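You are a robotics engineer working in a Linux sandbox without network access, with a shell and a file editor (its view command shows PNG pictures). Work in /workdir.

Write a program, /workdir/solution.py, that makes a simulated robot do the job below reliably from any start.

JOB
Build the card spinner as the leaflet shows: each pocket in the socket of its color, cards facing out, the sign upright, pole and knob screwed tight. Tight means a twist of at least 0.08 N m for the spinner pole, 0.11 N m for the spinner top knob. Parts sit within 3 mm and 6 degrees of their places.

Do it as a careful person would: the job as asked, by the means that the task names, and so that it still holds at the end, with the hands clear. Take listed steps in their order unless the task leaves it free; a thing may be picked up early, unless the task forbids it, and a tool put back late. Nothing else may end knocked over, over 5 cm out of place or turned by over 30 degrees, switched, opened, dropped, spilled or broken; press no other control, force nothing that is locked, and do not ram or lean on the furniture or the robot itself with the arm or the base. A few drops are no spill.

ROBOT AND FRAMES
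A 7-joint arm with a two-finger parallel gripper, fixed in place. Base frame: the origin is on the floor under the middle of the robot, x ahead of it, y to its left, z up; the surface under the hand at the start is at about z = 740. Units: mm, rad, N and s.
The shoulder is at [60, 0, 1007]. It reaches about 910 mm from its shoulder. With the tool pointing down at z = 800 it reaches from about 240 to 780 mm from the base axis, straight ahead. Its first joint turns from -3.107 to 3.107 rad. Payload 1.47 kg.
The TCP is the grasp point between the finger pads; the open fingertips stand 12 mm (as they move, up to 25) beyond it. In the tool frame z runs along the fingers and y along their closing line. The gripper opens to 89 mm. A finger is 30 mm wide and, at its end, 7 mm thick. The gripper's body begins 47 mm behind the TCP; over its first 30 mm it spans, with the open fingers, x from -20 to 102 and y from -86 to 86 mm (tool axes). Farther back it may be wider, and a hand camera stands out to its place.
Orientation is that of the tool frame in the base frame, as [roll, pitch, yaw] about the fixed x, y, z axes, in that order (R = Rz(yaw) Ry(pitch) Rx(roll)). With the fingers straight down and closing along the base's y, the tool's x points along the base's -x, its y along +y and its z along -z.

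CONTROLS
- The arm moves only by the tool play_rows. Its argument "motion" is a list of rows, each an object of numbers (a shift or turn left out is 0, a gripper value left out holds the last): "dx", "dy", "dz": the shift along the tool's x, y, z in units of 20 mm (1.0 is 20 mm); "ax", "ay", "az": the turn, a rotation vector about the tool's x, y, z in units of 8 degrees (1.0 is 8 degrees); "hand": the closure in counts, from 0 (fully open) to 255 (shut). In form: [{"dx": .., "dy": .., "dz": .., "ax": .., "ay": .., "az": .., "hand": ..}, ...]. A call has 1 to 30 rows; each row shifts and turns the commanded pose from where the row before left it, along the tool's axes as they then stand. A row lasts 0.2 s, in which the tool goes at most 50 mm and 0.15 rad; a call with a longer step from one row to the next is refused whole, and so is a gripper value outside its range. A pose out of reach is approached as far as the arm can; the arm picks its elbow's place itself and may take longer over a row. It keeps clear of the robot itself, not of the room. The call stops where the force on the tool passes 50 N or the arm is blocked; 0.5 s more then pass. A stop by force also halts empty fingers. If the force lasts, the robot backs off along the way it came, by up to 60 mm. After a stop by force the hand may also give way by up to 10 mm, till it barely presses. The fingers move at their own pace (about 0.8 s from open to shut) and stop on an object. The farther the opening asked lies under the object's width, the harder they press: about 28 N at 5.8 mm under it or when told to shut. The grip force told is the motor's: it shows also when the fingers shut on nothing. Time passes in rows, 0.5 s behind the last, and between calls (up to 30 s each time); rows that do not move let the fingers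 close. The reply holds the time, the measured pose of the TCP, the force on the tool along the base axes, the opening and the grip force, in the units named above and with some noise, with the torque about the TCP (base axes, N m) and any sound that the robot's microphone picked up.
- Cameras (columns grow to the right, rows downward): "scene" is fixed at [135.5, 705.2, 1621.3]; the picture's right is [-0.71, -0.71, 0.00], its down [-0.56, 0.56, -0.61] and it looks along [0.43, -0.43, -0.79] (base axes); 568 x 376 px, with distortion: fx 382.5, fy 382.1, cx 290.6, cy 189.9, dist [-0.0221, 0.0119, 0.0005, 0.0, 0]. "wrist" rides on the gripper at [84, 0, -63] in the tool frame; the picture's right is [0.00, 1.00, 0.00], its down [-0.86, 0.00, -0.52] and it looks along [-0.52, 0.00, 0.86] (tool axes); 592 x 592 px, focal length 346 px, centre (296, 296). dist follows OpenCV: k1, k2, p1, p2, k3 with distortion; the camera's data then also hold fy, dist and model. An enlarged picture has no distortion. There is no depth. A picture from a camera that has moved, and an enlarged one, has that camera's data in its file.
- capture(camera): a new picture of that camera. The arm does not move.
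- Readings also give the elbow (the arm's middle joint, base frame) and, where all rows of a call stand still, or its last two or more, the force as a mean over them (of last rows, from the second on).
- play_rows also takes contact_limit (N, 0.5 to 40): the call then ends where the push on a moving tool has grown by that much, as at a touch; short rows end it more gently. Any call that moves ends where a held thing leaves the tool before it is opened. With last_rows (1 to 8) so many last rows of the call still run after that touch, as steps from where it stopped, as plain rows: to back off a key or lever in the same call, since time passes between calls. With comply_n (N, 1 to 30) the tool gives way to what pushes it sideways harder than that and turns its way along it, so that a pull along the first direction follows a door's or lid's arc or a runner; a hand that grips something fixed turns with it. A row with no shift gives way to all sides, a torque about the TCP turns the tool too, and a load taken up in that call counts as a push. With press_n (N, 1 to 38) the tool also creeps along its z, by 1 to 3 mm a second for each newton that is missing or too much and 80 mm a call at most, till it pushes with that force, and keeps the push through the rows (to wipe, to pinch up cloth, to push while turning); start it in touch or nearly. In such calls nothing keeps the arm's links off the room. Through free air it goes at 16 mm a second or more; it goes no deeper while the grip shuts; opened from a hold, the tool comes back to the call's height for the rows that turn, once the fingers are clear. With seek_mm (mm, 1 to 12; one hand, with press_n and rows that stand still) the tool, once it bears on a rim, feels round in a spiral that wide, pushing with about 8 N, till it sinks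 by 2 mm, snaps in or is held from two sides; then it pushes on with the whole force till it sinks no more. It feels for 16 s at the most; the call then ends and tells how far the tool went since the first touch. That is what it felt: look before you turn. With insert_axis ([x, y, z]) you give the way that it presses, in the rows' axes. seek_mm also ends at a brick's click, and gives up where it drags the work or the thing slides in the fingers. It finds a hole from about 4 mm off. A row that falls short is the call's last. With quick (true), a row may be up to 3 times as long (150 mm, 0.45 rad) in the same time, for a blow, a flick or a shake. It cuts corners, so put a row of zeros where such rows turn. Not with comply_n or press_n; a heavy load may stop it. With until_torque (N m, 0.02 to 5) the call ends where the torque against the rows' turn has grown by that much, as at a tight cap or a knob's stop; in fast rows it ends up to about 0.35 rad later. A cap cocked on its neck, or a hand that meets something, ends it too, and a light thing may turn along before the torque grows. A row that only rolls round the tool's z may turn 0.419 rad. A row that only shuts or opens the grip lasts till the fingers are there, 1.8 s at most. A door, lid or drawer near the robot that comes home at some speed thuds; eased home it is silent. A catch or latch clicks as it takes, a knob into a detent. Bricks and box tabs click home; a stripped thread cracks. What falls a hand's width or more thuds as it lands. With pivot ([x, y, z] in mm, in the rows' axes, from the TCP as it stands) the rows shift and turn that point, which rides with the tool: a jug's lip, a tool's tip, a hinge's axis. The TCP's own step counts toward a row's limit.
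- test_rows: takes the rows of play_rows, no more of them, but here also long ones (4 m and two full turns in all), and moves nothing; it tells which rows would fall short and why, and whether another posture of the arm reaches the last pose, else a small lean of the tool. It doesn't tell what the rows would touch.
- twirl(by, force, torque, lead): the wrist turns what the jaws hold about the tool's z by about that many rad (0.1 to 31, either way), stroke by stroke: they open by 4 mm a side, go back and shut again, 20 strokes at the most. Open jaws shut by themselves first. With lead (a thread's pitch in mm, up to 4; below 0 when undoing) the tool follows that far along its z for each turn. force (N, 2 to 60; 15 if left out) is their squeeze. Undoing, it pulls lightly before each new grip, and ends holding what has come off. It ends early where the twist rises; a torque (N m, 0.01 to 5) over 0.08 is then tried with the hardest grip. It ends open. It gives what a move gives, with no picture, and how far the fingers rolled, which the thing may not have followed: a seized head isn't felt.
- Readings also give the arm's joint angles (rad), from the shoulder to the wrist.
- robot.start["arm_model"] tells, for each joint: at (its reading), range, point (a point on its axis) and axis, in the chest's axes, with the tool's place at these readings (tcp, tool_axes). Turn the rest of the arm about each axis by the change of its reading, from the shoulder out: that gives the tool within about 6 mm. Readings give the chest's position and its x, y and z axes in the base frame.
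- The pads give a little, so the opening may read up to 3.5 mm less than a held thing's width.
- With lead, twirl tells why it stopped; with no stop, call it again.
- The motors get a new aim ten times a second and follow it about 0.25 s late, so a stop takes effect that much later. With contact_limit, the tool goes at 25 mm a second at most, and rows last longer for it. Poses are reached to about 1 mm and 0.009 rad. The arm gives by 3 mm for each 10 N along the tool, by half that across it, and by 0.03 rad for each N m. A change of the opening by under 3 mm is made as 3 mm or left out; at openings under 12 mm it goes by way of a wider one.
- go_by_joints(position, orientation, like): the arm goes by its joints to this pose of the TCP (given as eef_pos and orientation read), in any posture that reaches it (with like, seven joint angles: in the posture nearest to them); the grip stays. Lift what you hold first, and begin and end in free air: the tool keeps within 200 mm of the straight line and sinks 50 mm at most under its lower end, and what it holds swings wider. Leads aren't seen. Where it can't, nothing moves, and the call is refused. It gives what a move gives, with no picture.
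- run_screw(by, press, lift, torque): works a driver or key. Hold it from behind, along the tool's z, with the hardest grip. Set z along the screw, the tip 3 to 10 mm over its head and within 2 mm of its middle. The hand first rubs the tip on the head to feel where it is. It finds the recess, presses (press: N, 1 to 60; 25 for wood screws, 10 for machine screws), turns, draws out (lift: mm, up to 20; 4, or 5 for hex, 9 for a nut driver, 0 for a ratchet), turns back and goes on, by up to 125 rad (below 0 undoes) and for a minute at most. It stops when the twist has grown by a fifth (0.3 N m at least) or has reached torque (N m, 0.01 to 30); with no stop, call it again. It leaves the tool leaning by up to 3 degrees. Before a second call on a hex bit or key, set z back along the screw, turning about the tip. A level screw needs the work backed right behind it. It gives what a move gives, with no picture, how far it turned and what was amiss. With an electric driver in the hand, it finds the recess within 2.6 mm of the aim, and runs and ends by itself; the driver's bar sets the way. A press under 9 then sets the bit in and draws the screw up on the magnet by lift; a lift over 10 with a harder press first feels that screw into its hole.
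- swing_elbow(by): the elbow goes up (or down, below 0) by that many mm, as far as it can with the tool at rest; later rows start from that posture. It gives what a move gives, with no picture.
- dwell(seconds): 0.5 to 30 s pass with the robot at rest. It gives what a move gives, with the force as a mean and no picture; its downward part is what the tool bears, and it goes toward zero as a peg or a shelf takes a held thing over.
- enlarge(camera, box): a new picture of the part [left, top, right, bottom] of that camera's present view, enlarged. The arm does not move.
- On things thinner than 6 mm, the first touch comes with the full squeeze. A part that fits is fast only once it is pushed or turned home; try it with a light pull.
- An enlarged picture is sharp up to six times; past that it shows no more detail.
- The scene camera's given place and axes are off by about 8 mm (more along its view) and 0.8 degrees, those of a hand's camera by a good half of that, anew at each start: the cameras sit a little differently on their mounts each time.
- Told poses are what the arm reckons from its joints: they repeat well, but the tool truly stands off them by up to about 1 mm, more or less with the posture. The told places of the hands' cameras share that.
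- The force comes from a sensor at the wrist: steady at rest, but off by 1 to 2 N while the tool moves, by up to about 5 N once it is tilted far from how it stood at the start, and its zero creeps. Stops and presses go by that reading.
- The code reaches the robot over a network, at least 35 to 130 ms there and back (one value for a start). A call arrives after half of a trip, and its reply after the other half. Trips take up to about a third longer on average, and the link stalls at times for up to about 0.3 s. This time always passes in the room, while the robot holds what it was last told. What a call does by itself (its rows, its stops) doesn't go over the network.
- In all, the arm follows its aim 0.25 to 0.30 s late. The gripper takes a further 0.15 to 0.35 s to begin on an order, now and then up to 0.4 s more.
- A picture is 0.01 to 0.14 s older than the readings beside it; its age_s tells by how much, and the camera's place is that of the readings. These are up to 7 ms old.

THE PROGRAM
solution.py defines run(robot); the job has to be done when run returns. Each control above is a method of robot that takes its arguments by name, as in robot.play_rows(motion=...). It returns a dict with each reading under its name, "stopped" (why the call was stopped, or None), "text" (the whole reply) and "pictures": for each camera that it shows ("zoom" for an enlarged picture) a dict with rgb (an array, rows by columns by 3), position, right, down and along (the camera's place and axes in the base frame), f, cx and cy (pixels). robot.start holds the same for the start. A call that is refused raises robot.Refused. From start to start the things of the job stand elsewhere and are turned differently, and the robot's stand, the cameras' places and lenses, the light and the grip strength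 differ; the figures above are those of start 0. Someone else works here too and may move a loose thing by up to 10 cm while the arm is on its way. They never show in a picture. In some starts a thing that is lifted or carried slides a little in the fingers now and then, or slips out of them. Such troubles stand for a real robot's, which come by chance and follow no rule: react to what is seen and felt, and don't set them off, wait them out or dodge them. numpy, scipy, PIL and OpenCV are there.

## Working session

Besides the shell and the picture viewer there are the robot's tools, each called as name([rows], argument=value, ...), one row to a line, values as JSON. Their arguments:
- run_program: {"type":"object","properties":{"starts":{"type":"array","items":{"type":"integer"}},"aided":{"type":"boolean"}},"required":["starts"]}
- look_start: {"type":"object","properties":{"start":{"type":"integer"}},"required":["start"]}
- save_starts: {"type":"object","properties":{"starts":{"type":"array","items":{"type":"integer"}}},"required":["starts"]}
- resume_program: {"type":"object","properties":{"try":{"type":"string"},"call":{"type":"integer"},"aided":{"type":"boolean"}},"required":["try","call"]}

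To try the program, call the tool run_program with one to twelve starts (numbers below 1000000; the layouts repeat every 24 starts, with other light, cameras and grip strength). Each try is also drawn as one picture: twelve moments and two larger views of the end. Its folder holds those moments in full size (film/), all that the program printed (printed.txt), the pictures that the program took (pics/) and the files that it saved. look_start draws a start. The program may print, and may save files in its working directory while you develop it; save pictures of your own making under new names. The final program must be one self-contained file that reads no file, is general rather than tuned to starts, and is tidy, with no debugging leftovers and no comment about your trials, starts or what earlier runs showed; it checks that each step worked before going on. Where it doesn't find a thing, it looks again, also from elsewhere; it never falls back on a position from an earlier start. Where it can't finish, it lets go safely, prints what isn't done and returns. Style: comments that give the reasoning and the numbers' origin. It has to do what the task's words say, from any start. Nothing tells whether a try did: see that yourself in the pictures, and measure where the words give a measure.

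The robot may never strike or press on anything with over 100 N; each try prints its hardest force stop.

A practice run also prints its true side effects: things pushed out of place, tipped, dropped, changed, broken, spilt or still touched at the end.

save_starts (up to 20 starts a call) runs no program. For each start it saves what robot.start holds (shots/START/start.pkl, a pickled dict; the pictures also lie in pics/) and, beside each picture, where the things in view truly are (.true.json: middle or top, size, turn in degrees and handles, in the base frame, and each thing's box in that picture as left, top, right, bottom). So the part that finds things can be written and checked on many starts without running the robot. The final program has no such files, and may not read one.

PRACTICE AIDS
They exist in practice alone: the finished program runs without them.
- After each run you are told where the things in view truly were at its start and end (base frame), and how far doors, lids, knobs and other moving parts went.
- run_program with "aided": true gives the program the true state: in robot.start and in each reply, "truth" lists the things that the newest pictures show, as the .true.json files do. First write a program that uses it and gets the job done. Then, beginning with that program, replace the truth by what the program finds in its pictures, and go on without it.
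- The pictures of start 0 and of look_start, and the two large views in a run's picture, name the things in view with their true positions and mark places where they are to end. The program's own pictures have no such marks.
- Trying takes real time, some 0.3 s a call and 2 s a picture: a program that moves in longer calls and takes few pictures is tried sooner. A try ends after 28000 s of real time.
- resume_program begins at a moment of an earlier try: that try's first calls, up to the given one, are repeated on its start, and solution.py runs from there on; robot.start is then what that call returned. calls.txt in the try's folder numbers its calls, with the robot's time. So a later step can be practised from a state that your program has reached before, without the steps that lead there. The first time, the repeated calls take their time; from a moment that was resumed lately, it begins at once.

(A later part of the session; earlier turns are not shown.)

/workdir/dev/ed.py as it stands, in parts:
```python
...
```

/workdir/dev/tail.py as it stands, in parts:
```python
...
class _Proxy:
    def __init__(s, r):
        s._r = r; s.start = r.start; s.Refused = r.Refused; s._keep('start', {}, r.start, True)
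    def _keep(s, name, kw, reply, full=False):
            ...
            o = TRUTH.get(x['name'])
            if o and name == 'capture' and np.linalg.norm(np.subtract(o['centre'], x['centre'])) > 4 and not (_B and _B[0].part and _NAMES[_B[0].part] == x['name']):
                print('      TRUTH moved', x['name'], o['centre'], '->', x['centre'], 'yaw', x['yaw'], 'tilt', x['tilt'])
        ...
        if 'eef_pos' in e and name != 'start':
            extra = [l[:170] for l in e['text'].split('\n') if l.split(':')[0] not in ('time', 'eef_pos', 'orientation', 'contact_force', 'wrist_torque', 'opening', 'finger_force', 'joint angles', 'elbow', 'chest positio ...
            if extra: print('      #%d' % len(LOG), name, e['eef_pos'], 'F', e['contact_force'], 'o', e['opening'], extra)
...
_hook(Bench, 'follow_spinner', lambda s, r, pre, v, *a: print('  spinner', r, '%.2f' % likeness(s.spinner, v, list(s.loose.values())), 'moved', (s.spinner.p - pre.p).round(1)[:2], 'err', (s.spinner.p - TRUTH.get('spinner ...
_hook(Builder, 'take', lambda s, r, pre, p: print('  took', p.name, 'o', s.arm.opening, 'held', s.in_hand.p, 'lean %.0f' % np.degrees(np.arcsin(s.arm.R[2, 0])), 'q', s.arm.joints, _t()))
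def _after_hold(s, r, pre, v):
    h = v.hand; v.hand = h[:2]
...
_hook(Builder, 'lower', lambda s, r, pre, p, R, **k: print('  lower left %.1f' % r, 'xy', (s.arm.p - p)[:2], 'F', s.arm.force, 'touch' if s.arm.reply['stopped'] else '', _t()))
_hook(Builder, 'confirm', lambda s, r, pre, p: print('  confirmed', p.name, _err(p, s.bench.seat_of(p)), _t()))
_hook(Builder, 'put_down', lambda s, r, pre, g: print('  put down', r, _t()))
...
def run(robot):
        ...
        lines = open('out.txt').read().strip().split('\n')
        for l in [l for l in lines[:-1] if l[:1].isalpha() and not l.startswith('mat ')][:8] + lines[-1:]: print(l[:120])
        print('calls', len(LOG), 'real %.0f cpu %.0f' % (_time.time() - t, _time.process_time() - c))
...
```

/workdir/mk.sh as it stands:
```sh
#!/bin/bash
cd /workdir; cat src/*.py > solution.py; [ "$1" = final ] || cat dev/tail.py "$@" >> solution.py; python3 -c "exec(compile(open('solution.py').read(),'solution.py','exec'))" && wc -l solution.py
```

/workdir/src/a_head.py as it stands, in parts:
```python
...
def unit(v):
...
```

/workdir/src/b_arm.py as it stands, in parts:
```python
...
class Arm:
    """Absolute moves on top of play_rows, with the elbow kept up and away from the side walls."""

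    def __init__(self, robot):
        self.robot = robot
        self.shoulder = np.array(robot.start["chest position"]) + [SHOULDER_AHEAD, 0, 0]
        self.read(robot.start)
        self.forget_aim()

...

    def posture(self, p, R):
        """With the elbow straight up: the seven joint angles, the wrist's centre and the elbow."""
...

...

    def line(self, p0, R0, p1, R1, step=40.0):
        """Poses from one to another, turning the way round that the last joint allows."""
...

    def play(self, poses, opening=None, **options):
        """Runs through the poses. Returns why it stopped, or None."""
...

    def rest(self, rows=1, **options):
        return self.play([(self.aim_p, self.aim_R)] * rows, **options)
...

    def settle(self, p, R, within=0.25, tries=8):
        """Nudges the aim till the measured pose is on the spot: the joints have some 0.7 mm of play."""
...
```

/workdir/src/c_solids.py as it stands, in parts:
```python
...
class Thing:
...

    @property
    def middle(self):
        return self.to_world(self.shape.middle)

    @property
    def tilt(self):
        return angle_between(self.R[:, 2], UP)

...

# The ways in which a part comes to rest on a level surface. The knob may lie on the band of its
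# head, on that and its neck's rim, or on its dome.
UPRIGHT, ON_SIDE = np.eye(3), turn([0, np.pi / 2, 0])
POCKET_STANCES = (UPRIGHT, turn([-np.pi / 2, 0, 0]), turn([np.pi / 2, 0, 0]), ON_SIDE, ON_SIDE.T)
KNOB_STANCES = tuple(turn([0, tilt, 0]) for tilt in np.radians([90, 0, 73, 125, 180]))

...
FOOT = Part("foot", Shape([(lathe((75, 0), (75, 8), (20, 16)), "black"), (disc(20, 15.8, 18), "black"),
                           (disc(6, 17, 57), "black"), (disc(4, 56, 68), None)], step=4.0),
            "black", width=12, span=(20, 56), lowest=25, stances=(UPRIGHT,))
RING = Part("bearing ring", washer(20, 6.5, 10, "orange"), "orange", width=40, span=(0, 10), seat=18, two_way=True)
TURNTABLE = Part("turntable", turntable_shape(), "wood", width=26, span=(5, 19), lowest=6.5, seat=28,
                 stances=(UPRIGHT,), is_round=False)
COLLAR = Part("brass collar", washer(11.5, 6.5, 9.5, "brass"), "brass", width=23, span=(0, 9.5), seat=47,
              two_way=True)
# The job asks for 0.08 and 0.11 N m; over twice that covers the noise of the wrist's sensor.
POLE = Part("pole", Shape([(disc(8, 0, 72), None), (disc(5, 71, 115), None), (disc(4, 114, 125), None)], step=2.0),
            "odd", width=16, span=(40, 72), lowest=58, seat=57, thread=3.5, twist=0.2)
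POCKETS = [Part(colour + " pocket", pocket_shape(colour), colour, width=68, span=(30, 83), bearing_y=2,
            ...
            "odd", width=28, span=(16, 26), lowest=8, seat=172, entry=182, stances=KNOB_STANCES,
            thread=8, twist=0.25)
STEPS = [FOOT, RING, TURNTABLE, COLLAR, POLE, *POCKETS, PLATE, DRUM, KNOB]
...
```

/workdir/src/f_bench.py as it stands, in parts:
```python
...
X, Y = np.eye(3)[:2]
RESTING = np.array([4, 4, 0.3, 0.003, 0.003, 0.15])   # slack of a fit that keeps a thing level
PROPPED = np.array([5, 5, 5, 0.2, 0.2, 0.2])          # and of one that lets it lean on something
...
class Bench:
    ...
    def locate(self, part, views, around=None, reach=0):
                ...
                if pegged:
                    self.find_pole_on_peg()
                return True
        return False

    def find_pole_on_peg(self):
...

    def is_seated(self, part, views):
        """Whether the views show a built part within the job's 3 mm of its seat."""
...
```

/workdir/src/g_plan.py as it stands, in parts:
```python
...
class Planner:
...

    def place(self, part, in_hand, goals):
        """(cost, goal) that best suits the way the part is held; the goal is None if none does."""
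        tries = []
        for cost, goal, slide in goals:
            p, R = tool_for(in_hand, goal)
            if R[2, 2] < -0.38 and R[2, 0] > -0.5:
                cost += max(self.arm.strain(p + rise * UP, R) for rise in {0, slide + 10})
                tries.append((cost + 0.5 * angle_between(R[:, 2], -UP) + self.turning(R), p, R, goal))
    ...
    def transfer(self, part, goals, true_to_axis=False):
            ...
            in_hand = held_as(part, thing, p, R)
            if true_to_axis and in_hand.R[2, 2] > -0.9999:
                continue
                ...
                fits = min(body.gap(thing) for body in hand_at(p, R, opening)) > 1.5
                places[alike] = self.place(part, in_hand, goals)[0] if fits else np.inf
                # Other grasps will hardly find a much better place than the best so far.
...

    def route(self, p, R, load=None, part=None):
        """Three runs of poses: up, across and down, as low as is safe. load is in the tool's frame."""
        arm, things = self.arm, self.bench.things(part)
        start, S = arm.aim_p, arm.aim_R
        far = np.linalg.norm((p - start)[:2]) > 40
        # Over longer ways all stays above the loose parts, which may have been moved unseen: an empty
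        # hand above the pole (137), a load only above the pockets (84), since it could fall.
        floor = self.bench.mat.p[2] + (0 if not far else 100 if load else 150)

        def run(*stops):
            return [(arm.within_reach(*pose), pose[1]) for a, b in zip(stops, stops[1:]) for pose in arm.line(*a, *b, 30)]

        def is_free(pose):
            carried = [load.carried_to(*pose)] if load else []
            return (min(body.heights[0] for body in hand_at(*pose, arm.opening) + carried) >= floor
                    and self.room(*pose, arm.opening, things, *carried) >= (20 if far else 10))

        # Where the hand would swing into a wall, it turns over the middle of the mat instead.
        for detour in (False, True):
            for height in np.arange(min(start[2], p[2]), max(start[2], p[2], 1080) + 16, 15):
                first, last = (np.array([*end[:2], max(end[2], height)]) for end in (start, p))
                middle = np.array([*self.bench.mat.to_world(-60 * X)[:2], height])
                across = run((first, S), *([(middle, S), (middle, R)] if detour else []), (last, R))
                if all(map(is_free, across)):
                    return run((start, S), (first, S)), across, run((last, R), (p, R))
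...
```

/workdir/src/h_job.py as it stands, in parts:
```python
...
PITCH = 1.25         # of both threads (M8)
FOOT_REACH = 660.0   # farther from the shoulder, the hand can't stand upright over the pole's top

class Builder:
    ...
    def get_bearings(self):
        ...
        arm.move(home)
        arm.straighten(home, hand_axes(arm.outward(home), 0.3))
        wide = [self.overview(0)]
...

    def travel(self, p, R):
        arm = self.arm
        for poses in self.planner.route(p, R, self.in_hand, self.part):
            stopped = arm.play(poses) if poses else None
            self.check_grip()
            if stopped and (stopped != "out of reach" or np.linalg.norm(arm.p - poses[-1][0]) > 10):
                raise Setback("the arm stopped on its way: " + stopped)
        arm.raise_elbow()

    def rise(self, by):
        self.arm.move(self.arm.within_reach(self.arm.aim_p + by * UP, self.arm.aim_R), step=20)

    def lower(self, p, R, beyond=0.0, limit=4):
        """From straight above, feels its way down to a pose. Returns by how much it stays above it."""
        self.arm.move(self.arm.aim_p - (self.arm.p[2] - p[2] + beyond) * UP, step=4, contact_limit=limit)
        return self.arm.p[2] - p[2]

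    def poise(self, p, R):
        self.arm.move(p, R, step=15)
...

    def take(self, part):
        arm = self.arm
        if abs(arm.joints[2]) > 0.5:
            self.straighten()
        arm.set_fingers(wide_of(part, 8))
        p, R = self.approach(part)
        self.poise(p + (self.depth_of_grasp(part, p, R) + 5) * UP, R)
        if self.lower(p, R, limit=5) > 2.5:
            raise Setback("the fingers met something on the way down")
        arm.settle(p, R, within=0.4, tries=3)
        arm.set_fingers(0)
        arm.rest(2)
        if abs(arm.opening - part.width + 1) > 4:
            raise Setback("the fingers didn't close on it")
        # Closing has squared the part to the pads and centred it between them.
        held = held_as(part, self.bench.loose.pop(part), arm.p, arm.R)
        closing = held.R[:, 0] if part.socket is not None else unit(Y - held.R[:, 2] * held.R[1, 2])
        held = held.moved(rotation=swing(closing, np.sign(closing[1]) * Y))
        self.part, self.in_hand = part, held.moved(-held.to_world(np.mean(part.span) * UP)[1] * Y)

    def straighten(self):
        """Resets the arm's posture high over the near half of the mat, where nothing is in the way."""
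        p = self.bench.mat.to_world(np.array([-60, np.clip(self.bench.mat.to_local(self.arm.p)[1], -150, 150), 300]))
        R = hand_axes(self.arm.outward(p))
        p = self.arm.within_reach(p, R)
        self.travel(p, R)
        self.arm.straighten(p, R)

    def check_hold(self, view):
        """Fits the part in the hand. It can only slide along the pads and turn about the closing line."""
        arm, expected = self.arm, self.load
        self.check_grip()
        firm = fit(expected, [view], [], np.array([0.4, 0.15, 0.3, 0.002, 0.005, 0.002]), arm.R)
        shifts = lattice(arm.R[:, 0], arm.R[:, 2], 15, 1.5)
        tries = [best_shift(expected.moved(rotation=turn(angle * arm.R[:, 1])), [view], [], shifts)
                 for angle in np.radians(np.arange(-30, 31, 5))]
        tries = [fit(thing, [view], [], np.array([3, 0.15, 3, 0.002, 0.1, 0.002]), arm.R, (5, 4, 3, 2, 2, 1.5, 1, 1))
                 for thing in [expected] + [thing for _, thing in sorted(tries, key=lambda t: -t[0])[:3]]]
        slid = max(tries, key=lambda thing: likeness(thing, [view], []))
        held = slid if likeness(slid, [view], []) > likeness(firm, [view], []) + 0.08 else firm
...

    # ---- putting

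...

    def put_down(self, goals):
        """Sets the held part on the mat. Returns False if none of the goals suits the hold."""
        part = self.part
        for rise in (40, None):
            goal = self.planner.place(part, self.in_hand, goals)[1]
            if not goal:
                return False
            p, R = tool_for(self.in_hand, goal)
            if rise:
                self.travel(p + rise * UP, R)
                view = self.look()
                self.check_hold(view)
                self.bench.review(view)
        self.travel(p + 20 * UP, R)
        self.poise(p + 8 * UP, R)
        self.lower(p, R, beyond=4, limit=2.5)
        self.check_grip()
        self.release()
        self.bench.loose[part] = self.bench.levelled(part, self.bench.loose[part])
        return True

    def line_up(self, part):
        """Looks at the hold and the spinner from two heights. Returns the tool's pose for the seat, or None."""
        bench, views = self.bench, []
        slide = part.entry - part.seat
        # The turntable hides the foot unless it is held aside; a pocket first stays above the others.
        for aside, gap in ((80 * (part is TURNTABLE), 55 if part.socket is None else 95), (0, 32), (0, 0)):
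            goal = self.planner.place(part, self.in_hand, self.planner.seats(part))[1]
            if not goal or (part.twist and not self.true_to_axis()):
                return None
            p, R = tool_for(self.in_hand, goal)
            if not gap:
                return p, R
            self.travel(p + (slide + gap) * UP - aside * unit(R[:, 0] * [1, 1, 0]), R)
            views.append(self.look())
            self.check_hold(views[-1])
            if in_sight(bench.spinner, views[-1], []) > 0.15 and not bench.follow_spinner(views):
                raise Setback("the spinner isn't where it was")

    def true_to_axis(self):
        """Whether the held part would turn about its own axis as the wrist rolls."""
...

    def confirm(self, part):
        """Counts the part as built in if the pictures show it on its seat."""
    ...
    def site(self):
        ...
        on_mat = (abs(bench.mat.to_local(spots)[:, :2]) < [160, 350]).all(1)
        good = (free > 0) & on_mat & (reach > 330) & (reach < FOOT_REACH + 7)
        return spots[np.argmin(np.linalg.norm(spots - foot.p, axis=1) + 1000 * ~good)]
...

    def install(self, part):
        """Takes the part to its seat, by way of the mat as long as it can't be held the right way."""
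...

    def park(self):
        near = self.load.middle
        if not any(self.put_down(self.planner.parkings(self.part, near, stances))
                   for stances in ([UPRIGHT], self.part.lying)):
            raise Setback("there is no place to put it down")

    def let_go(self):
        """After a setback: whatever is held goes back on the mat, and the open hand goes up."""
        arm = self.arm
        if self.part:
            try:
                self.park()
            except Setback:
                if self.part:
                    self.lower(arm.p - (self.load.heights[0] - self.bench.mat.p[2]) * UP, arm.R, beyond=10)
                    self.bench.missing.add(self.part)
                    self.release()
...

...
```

View /workdir/tmp/a.png

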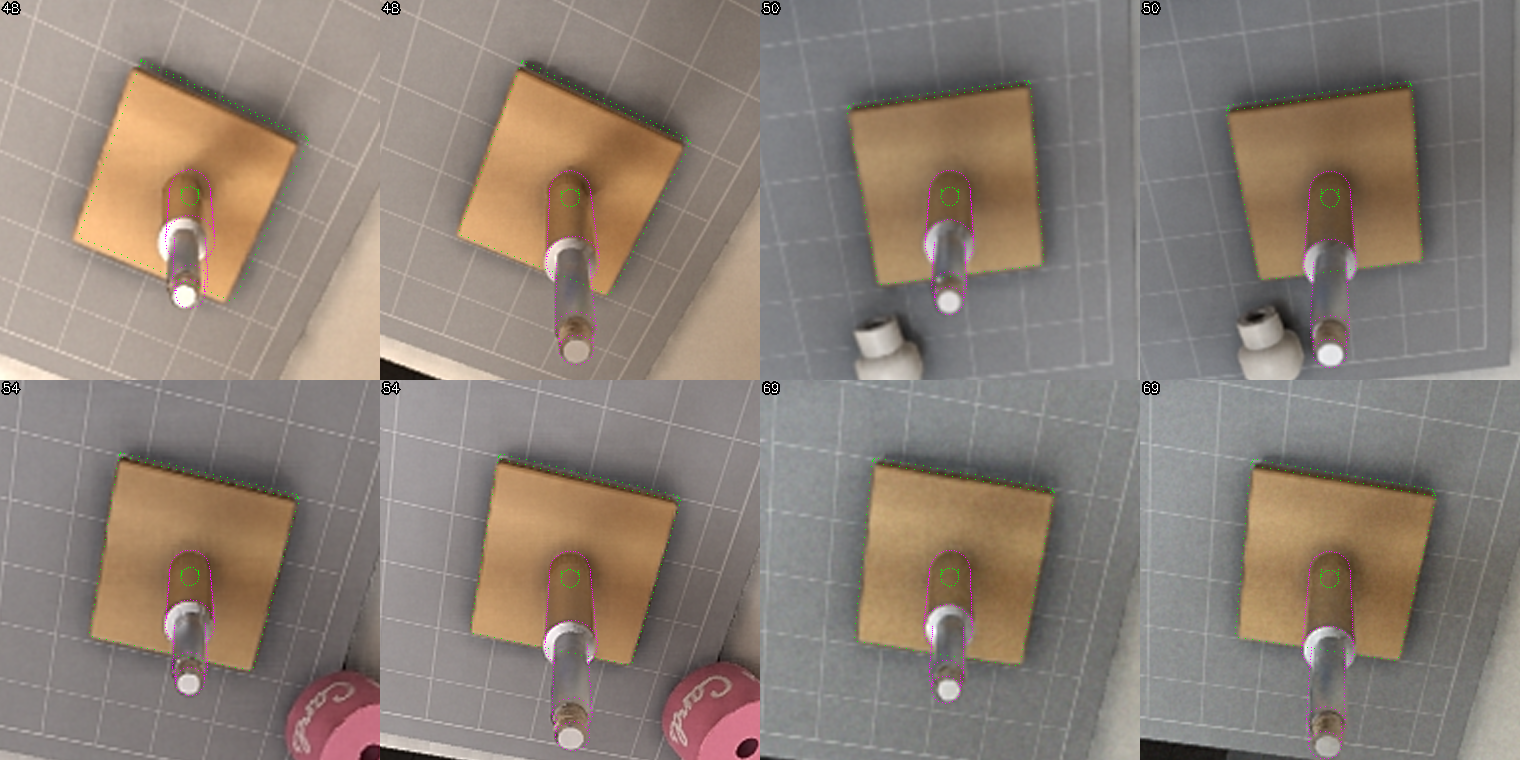

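```bash
cd /workdir/dev && python3 - <<'EOF'
from ed import *
# ---- arm
sub('b_arm.py','''    """Absolute moves on top of play_rows, with the elbow kept up and away from the side walls."""

    def __init__(self, robot):
        self.robot = robot
        self.shoulder = np.array(robot.start["chest position"]) + [SHOULDER_AHEAD, 0, 0]
''','''    """Absolute moves: short ones by rows, long ones by the joints, which keeps the elbow up."""

    def __init__(self, robot):
        self.robot, self.model = robot, robot.start["arm_model"]
        self.chest = np.array(robot.start["chest position"])
        self.shoulder = self.chest + [SHOULDER_AHEAD, 0, 0]
''')
sub('b_arm.py','''    def posture(self, p, R):''','''    def pose_at(self, joints):
        p, R = np.array(self.model["tcp"]), np.array(self.model["tool_axes"]).T
        for k in reversed(range(7)):
            turned = turn(unit(np.array(self.model["axis"][k])) * (joints[k] - self.model["at"][k]))
            p, R = self.model["point"][k] + turned @ (p - self.model["point"][k]), turned @ R
        return self.chest + p, R

    def posture(self, p, R):''')
between('b_arm.py','    def line(','    def play(','''    def line(self, start, end, step=35.0):
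        """Poses on the straight way between two poses, eased in and out."""
        shift, twist = end[0] - start[0], turn_of(end[1] @ start[1].T)
        steps = max(np.linalg.norm(shift) / step, np.linalg.norm(twist) / 0.1)
        t = np.linspace(0, 1, int(steps) + 2)[1:]
        t = t - 0.2 * np.sin(2 * np.pi * t) / (2 * np.pi)
        return [(start[0] + k * shift, turn(k * twist) @ start[1]) for k in t]

    def arc(self, *poses):
        """Joint angles, 0.06 rad apart, on the joints' straight way through the poses."""
        stops = [self.posture(*pose)[0] for pose in poses]
        roll = self.joints[6]
        for k, joints in enumerate(stops):
            # A small swing of the elbow gives the last joint 0.2 more than its range, and saves it a full turn.
            nearest = roll + wrap(joints[6] - roll)
            roll = joints[6] = nearest if abs(nearest) < 3.25 or k == 0 else joints[6]
        return np.concatenate([np.linspace(a, b, int(abs(b - a).max() / 0.06) + 2) for a, b in zip(stops, stops[1:])])

''')
between('b_arm.py','    def straighten(','    def rest(','''    def sweep(self, p, R):
        """Follows arc() in stages that are too short to stray from it. Returns why it stopped, or None."""
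        way = self.arc((self.p, self.R), (p, R))
        stages = int(max(abs(way[-1] - way[0]).max() / 1.8, np.linalg.norm(p - self.p) / 350)) + 1
        for joints in np.linspace(way[0], way[-1], stages + 1)[1:]:
            pose = (p, R) if (joints == way[-1]).all() else self.pose_at(joints)
            try:
                stopped = self.do("go_by_joints", position=pose[0].tolist(), like=np.clip(joints, -3, 3).tolist(),
                                  orientation=Rotation.from_matrix(pose[1]).as_euler("xyz").tolist())["stopped"]
            except self.robot.Refused:
                stopped = self.move(*pose)
            if stopped:
                return stopped
            self.aim_p, self.aim_R = pose
        return None

    def move(self, p, R=None, step=35.0, **options):
        end = np.array(p, float), self.aim_R if R is None else R
        return self.play(self.line((self.aim_p, self.aim_R), end, step), **options)

''')
sub('b_arm.py','within=0.25, tries=8','within=0.35, tries=3')
# ---- solids
sub('c_solids.py','washer(20, 6.5, 10, "orange")','washer(19.7, 6.5, 10, "orange")')
sub('c_solids.py','washer(11.5, 6.5, 9.5, "brass"), "brass", width=23, span=(0, 9.5)','washer(11.1, 6.5, 9.9, "brass"), "brass", width=23, span=(0, 10)')
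sub('c_solids.py','(disc(4, 114, 125), None)','(disc(3.7, 114, 125), None)')
sub('c_solids.py','(disc(4, 56, 68), None)','(disc(3.7, 56, 68), None)')
sub('c_solids.py','''# The ways in which a part comes to rest on a level surface. The knob may lie on the band of its
# head, on that and its neck's rim, or on its dome.''','''# The ways in which a part comes to rest on a level surface. A pocket's face slopes by 0.12 rad.
# The knob may lie on the band of its head, on that and its neck's rim, or on its dome.''')
sub('c_solids.py','turn([np.pi / 2, 0, 0]), ON_SIDE','turn([np.pi / 2 + 0.12, 0, 0]), ON_SIDE')
sub('c_solids.py','np.radians([90, 0, 73, 125, 180])','np.radians([90, 0, 73, 135, 180])')
sub('c_solids.py','''    @property
    def seated(self):''','''    @property
    def mate(self):
        """The part whose stud, top or socket it goes onto or into."""
        return TURNTABLE if self.socket is not None else POLE if self.seat > POLE.seat else FOOT

    @property
    def seated(self):''')
sub('c_solids.py','thread=3.5','thread=3.75')
sub('c_solids.py','thread=8,','thread=7.5,')
# ---- bench
sub('f_bench.py','RESTING = np.array([4, 4, 0.3, 0.003, 0.003, 0.15])   # slack of a fit that keeps a thing level','RESTING = np.array([4, 4, 0.3, 0.005, 0.005, 0.15])   # slack of a fit that keeps a thing level')
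sub('f_bench.py','''            self.find_pole_on_peg()
            return seen
''','''            self.find_pole_on_peg()
            self.loose[POLE] = fit(self.loose[POLE], views, self.things(POLE), RESTING * [0.5, 0.5, 1, 2, 2, 0.1])
            return seen
''')
sub('f_bench.py','''    def is_seated(''','''    def take_aim(self, part, view):
        """Shifts the spinner to where the view shows the very spot that the part enters.

        The arm's told tilt is off by up to 0.01 rad, which shifts the spinner's wide base against its top.
        """
        mate = self.seat_of(part.mate)
        seen = fit(mate, [view], self.things(part.mate), np.array([1, 1, 0.05, 0.008, 0.008, 0.01]))
        spot = self.seat_of(part).p + (part.entry - part.seat) * UP
        self.spinner = self.spinner.moved((seen.to_world(mate.to_local(spot)) - spot) * [1, 1, 0])

    def is_seated(''')
# ---- planner
sub('g_plan.py','''    def place(self, part, in_hand, goals):
        """(cost, goal) that best suits the way the part is held; the goal is None if none does."""
        tries = []
        for cost, goal, slide in goals:
            p, R = tool_for(in_hand, goal)
            if R[2, 2] < -0.38 and R[2, 0] > -0.5:
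''','''    def place(self, part, in_hand, goals, reserve=0.0):
        """(cost, goal) that best suits the way the part is held; the goal is None if none does.

        reserve: of the hand's lean, kept while planning, since a hold never turns out quite as planned.
        """
        tries = []
        for cost, goal, slide in goals:
            p, R = tool_for(in_hand, goal)
            if R[2, 2] < -0.2 - reserve and R[2, 0] > -0.65 + reserve:
''')
sub('g_plan.py','self.place(part, in_hand, goals)[0] if fits','self.place(part, in_hand, goals, 0.17)[0] if fits')
sub('g_plan.py','in_hand.R[2, 2] > -0.9999','in_hand.R[2, 2] > -0.999')
sub('g_plan.py','''    def place(''','''    def let_downs(self, part, in_hand, near):
        """Like parkings(), but with the hand upright, however the part then comes to lie."""
        found = []
        for (cost, spot), yaw in itertools.product(self.free_spots(part, near, part.shape.radius + 60), YAWS[::2]):
            goal = in_hand.carried_to(spot, hand_axes(yaw))
            found.append((cost, self.bench.set_down(goal.moved(spot - goal.middle)), 0))
        return found

    def place(''')
between('g_plan.py','    def route(',None,'''    def route(self, p, R, load=None, part=None):
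        """The poses to rise to and to sweep through, as low as is safe. load is in the tool's frame."""
        arm, things = self.arm, self.bench.things(part)
        start, S = arm.aim_p, arm.aim_R
        far = np.linalg.norm((p - start)[:2]) > 40
        # Over longer ways all stays above the loose parts, which may have been moved unseen: an empty
        # hand above the pole (137), a load only above the pockets (84), since it could fall.
        floor = self.bench.mat.p[2] + (0 if not far else 100 if load else 150)

        def is_free(pose):
            carried = [load.carried_to(*pose)] if load else []
            return (min(body.heights[0] for body in hand_at(*pose, arm.opening) + carried) >= floor
                    and self.room(*pose, arm.opening, things, *carried) >= (20 if far else 10))

        # Where the hand would swing into a wall, it turns over the middle of the mat instead.
        for detour in (False, True):
            for height in np.arange(min(start[2], p[2]), max(start[2], p[2], 1100) + 16, 15):
                middle = np.array([*self.bench.mat.to_world(-60 * X)[:2], height])
                stops = [(start, S), *([(middle, S), (middle, R)] if detour else []), (p, R)]
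                stops = [(arm.within_reach(np.array([*at[:2], max(at[2], height)]), axes), axes) for at, axes in stops]
                if all(is_free(arm.pose_at(joints)) for joints in arm.arc(*stops)):
                    return stops
        raise Setback("no free way")
''')
# ---- job
sub('h_job.py','FOOT_REACH = 660.0   # farther from the shoulder, the hand can\'t stand upright over the pole\'s top','FOOT_REACH = 640.0   # farther from the shoulder, the hand can\'t stand upright over the far socket')
sub('h_job.py','arm.straighten(home, hand_axes(arm.outward(home), 0.3))','arm.sweep(home, hand_axes(arm.outward(home), 0.3))')
between('h_job.py','    def travel(','    def rise(','''    def travel(self, p, R):
        """Goes up, across and down."""
        arm = self.arm
        stops = self.planner.route(p, R, self.in_hand, self.part)
        for k, (at, axes) in enumerate([*stops, (arm.within_reach(p, R), R)]):
            way, twist = np.linalg.norm(at - arm.aim_p), np.linalg.norm(turn_of(axes @ arm.aim_R.T))
            if way < 0.3 and twist < 0.003:
                continue
            across = 0 < k < len(stops) and (twist > 0.2 or np.linalg.norm((at - arm.aim_p)[:2]) > 100)
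            stopped = arm.sweep(at, axes) if across else arm.move(at, axes)
            self.check_grip()
            if stopped and (stopped != "out of reach" or np.linalg.norm(arm.p - at) > 10):
                raise Setback("the arm stopped on its way: " + stopped)

''')
between('h_job.py','    def lower(','    def poise(','''    def lower(self, by, limit=4):
        """Feels its way straight down, till the push has grown by the limit (N)."""
        self.arm.move(self.arm.aim_p - by * UP, step=4, contact_limit=limit)
        self.check_grip()

''')
between('h_job.py','    def take(','    # ---- putting','''    def take(self, part):
        arm = self.arm
        arm.set_fingers(wide_of(part, 8))
        p, R = self.approach(part)
        self.poise(p + (self.depth_of_grasp(part, p, R) + 5) * UP, R)
        self.lower(arm.p[2] - p[2], limit=5)
        if arm.p[2] - p[2] > 2.5:
            raise Setback("the fingers met something on the way down")
        arm.settle(p, R, within=0.6, tries=2)
        arm.set_fingers(0)
        arm.rest()
        if abs(arm.opening - part.width + 1) > 4:
            raise Setback("the fingers didn't close on it")
        # Closing has squared the part to the pads and centred it between them.
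        held = held_as(part, self.bench.loose.pop(part), arm.p, arm.R)
        closing = held.R[:, 0] if part.socket is not None else unit(Y - held.R[:, 2] * held.R[1, 2])
        held = held.moved(rotation=swing(closing, np.sign(closing[1]) * Y))
        self.part, self.in_hand = part, held.moved(-held.to_world(np.mean(part.span) * UP)[1] * Y)
        # While it still stands, its height is known, so one picture tells the rest of the hold.
        held = fit(self.load, [self.look()], [], np.array([1, 1, 0.1, 0.01, 0.01, 0.01]), spreads=WIDE)
        self.in_hand = held.seen_from(arm.p, arm.R)

    def check_hold(self):
        """Looks whether the part has slid down between the pads. Returns the picture."""
        view, load = self.look(), self.load
        self.check_grip()
        # The turntable, held by its round hub, may turn as well.
        turns = np.radians(np.arange(-20, 21, 4)) if self.part is TURNTABLE else [0]
        slides = np.outer(np.arange(-6, 45), -UP)
        slid = max((best_shift(load.moved(rotation=about_z(angle)), [view], [], slides) for angle in turns),
                   key=lambda found: found[0])[1]
        slid = fit(slid, [view], [], np.array([0.3, 0.3, 2, 0.02, 0.02, 0.03]), spreads=WIDE)
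        firm = fit(load, [view], [], np.array([0.2, 0.2, 0.1, 0.01, 0.01, 0.005]))
        held = slid if likeness(slid, [view], []) > likeness(firm, [view], []) + 0.12 else firm
        self.in_hand = held.seen_from(self.arm.p, self.arm.R)
        view.hand = [*view.hand, held]
        return view

''')
between('h_job.py','    def put_down(','    def confirm(','''    def put_down(self, goals):
        """Sets the held part on the mat. Returns False if none of the goals suits the hold."""
        # From above, the spot is seen to be free and the hold to be the same; else it is chosen anew.
        for look in (True, False):
            goal = self.planner.place(self.part, self.in_hand, goals)[1]
            if not goal:
                return False
            p, R = tool_for(self.in_hand, goal)
            self.travel(p + (45 if look else 25) * UP, R)
            if look:
                self.bench.review(self.check_hold())
        self.lower(35, limit=2.5)
        part = self.part
        self.release()
        self.bench.loose[part] = self.bench.levelled(part, self.bench.loose[part])
        return True

    def line_up(self, part):
        """Looks at the hold and the spinner from two heights. Returns the tool's pose for the seat, or None."""
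        bench, views = self.bench, []
        slide = part.entry - part.seat
        # The turntable hides the foot unless it is held aside; a pocket first stays above the others.
        for aside, gap in ((80 * (part is TURNTABLE), 55 if part.socket is None else 95), (0, 32), (0, 0)):
            goal = self.planner.place(part, self.in_hand, self.planner.seats(part))[1]
            if not goal:
                return None
            p, R = tool_for(self.in_hand, goal)
            if not gap:
                return p, R
            self.travel(p + (slide + gap) * UP - aside * unit(R[:, 0] * [1, 1, 0]), R)
            views.append(self.check_hold())
            if in_sight(bench.spinner, views[-1], []) > 0.15:
                if not bench.follow_spinner(views):
                    raise Setback("the spinner isn't where it was")
                bench.take_aim(part, views[-1])

    def above_seat(self):
        """How far the held part still is from its seat, or from the start of its thread."""
        return self.load.p[2] - self.bench.seat_of(self.part).p[2] - self.part.thread

    def push_home(self, part):
        """Lowers the part gently, then more firmly past a rim, then feeling round for the hole."""
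        for limit, seek in ((4, False), (8, False), (4, True), (4, True)):
            if seek:
                self.arm.rest(3, press_n=8, seek_mm=4, insert_axis=(-self.arm.R[2]).tolist())
            self.lower(self.above_seat() + 5, limit)
            if self.above_seat() > 1.5:
                self.check_hold()
            if self.above_seat() < 1.5:
                return self.above_seat() > -4
            if self.above_seat() > part.entry - part.seat + 3:
                break
        return False

    def start_thread(self):
        """Turns the part by a third of a turn about its own axis. Returns whether it then holds a light pull."""
        arm, axis = self.arm, self.load.p
        arm.play([(axis + about_z(-angle) @ (arm.aim_p - axis), about_z(-angle) @ arm.aim_R)
                  for angle in np.linspace(0, 2.1, 17)[1:]], press_n=4)
        start = arm.p
        arm.move(start + 5 * UP, step=1, contact_limit=6)
        self.check_grip()
        holds = arm.p[2] - start[2] < 3
        arm.move(arm.aim_p + (start - arm.p) * UP)
        return holds

    def insert(self, part):
        """Brings the part onto its seat, or into its thread. Returns False if the hold won't do."""
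        slide = part.entry - part.seat
        for _ in range(2):
            seat = self.line_up(part)
            if not seat:
                break
            self.poise(seat[0] + (slide + 10) * UP, seat[1])
            if self.push_home(part) and (not part.thread or self.start_thread()):
                return True
            self.rise(slide - self.above_seat() + 25)
            self.check_grip()
        return False

    def screw(self, part):
        """Takes hold anew on the part's axis and twirls it. Returns whether it came tight on its seat."""
        arm, thing = self.arm, self.load
        arm.set_fingers(wide_of(part, 6))
        thing = Thing(part.shape, thing.p, about_z(heading(thing.R[:, 0])))
        R = hand_axes(heading(arm.R[:, 1]) + np.pi / 2)
        self.poise(self.planner.pad_place(part, thing, R)[1], R)
        self.in_hand = thing.seen_from(arm.p, arm.R)
        for _ in range(5):
            turns = max(self.above_seat() + part.thread, 0) / PITCH + 1
            reply = arm.do("twirl", by=min(2 * np.pi * turns, 31), force=15, torque=part.twist, lead=PITCH)
            above = self.above_seat() + part.thread
            if "rose to the torque" in reply["text"] or above < -3:
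                break
        return "rose to the torque" in reply["text"] and abs(above) < 3

''')
between('h_job.py','        good = (free > 0)','    def install(','''        good = (free > 0) & on_mat & (reach > 330) & (reach < FOOT_REACH)
        return spots[np.argmin(np.linalg.norm(spots - foot.p, axis=1) + 1000 * ~good)]

    def set_foot(self):
        """The spinner is built where the foot stands; it is only moved, just off the mat, if it has to be."""
        bench = self.bench
        if (FOOT not in bench.loose or FOOT in bench.missing) and not self.find(FOOT):
            raise Setback("it isn't to be seen")
        for _ in range(3):
            site = self.site()
            if np.linalg.norm(site - bench.loose[FOOT].p) < 8:
                break
            self.take(FOOT)
            self.rise(5)
            self.arm.move(self.arm.aim_p + (site - self.load.p) * [1, 1, 0], step=8)
            self.lower(8)
            self.release()
            if not bench.refine(FOOT, [self.look()]):
                bench.missing.add(FOOT)
                raise Setback("it isn't where it was put")
        bench.join(FOOT)

''')
between('h_job.py','    def park(','    def build(','''    def park(self):
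        part, near = self.part, self.load.middle
        if not (self.put_down(self.planner.parkings(part, near, [UPRIGHT]))
                or self.put_down(self.planner.parkings(part, near, part.lying))
                or self.put_down(self.planner.let_downs(part, self.in_hand, near))):
            raise Setback("there is no place to put it down")

    def let_go(self):
        """After a setback: whatever is held goes back on the mat, and the open hand goes up."""
        arm = self.arm
        try:
            if self.part:
                self.park()
        except Setback:
            if self.part:
                self.lower(self.load.heights[0] - self.bench.mat.p[2] + 10)
                self.bench.missing.add(self.part)
                self.release()
        if arm.reply["finger_force"] > 5:
            arm.set_fingers(min(arm.opening + 16, 85))
        self.rise(max(self.bench.mat.p[2] + 160 - arm.p[2], 30))

''')
EOF
cd /workdir && python3 - <<'EOF'
s=open('dev/tail.py').read()
a=s.index('def _after_hold'); b=s.index("_hook(Builder, 'confirm'")
s=s[:a]+'''def _after_hold(s, v, pre):
    h = v.hand; v.hand = h[:2]
    print('  hold %.2f (was %.2f)' % (likeness(s.load, [v], []), likeness(pre.carried_to(s.arm.p, s.arm.R), [v], [])), 'shift', (s.arm.R @ (s.in_hand.middle - pre.middle)).round(1), 'turn %.1f' % np.degrees(np.linalg.norm(turn_of(s.in_hand.R @ pre.R.T))), _err(s.part, s.load), _t()); v.hand = h
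_hook(Builder, 'check_hold', _after_hold, lambda s: s.in_hand)
_hook(Builder, 'lower', lambda s, r, pre, by, *a, **k: print('  lower left %.1f' % (s.above_seat() if s.part and s.bench.spinner and np.linalg.norm((s.load.p - s.bench.spinner.p)[:2]) < 60 else s.arm.p[2] - pre[2] + by), 'drift', (s.arm.p - pre)[:2].round(1), 'F', s.arm.force, 'touch' if s.arm.reply['stopped'] else '', _t()), lambda s, *a, **k: s.arm.p)
def _aim(s, r, pre, p, v):
    b = _B[0]; x = TRUTH.get(_NAMES[p]); f = TRUTH.get(_NAMES[POLE if p.mate is POLE else TURNTABLE if TURNTABLE in s.built else FOOT])
    print('  aim', (s.spinner.p - pre.p).round(1)[:2], 'rel err', ((s.spinner.p - b.load.middle) - np.subtract(f['centre'], x['centre']))[:2].round(1) if x and f else '')
_hook(Bench, 'take_aim', _aim, lambda s, *a: s.spinner)
_hook(Builder, 'start_thread', lambda s, r, pre: print('  thread', r, 'left %.1f' % s.above_seat(), [(e['eef_pos'][2], e['contact_force']) for n, k, e in LOG[-3:]], _t()))
_hook(Builder, 'screw', lambda s, r, pre, p: print('  screw', r, 'above %.1f' % (s.above_seat() + p.thread), _t()))
'''+s[b:]
s=s.replace("s._r = r; s.start = r.start;","s._r = r; s.start = dict(r.start);")
s=s.replace("if o and name == 'capture' and np","if o and np").replace("> 4 and not (_B and _B[0].part and _NAMES[_B[0].part] == x['name'])","> 6 and not (_B and _B[0].part and _NAMES[_B[0].part] == x['name'])")
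s=s.replace("and 'the force on the tool changed' not in l]","and 'the force on the tool changed' not in l and 'so far' not in l]")
s=s.replace("print('  took', p.name, 'o', s.arm.opening, 'held', s.in_hand.p,","print('  took', p.name, 'o', s.arm.opening, 'held', s.in_hand.p, _err(p, s.load),")
s=s.replace("if l[:1].isalpha() and not l.startswith('mat ')][:8]","if (l[:1].isalpha() and not l.startswith(('mat ', 'search'))) or 'leant' in l][:8]")
open('dev/tail.py','w').write(s)
EOF
./mk.sh; cat > dev/k1.py <<'EOF'
from lib import *
L=pickle.load(open(run_dir(13,54)[0]+'/log.pkl','rb'))
class R0: start=L[0][2]
A=Arm(R0); e1=[];e2=[]
for n,k,e in L[::7]:
    if 'eef_pos' not in e: continue
    A.read(e); p,R=A.pose_at(A.joints); e1.append([np.linalg.norm(p-A.p),np.linalg.norm(turn_of(R@A.R.T))])
    p,R=A.pose_at(A.posture(A.p,A.R)[0]); e2.append([np.linalg.norm(p-A.p),np.linalg.norm(turn_of(R@A.R.T))*100])
print(np.max(e1,0),np.max(e2,0))
EOF
python3 dev/k1.py
```

```text
1826 solution.py
[1.6 0. ] [0.25 0.01]
```

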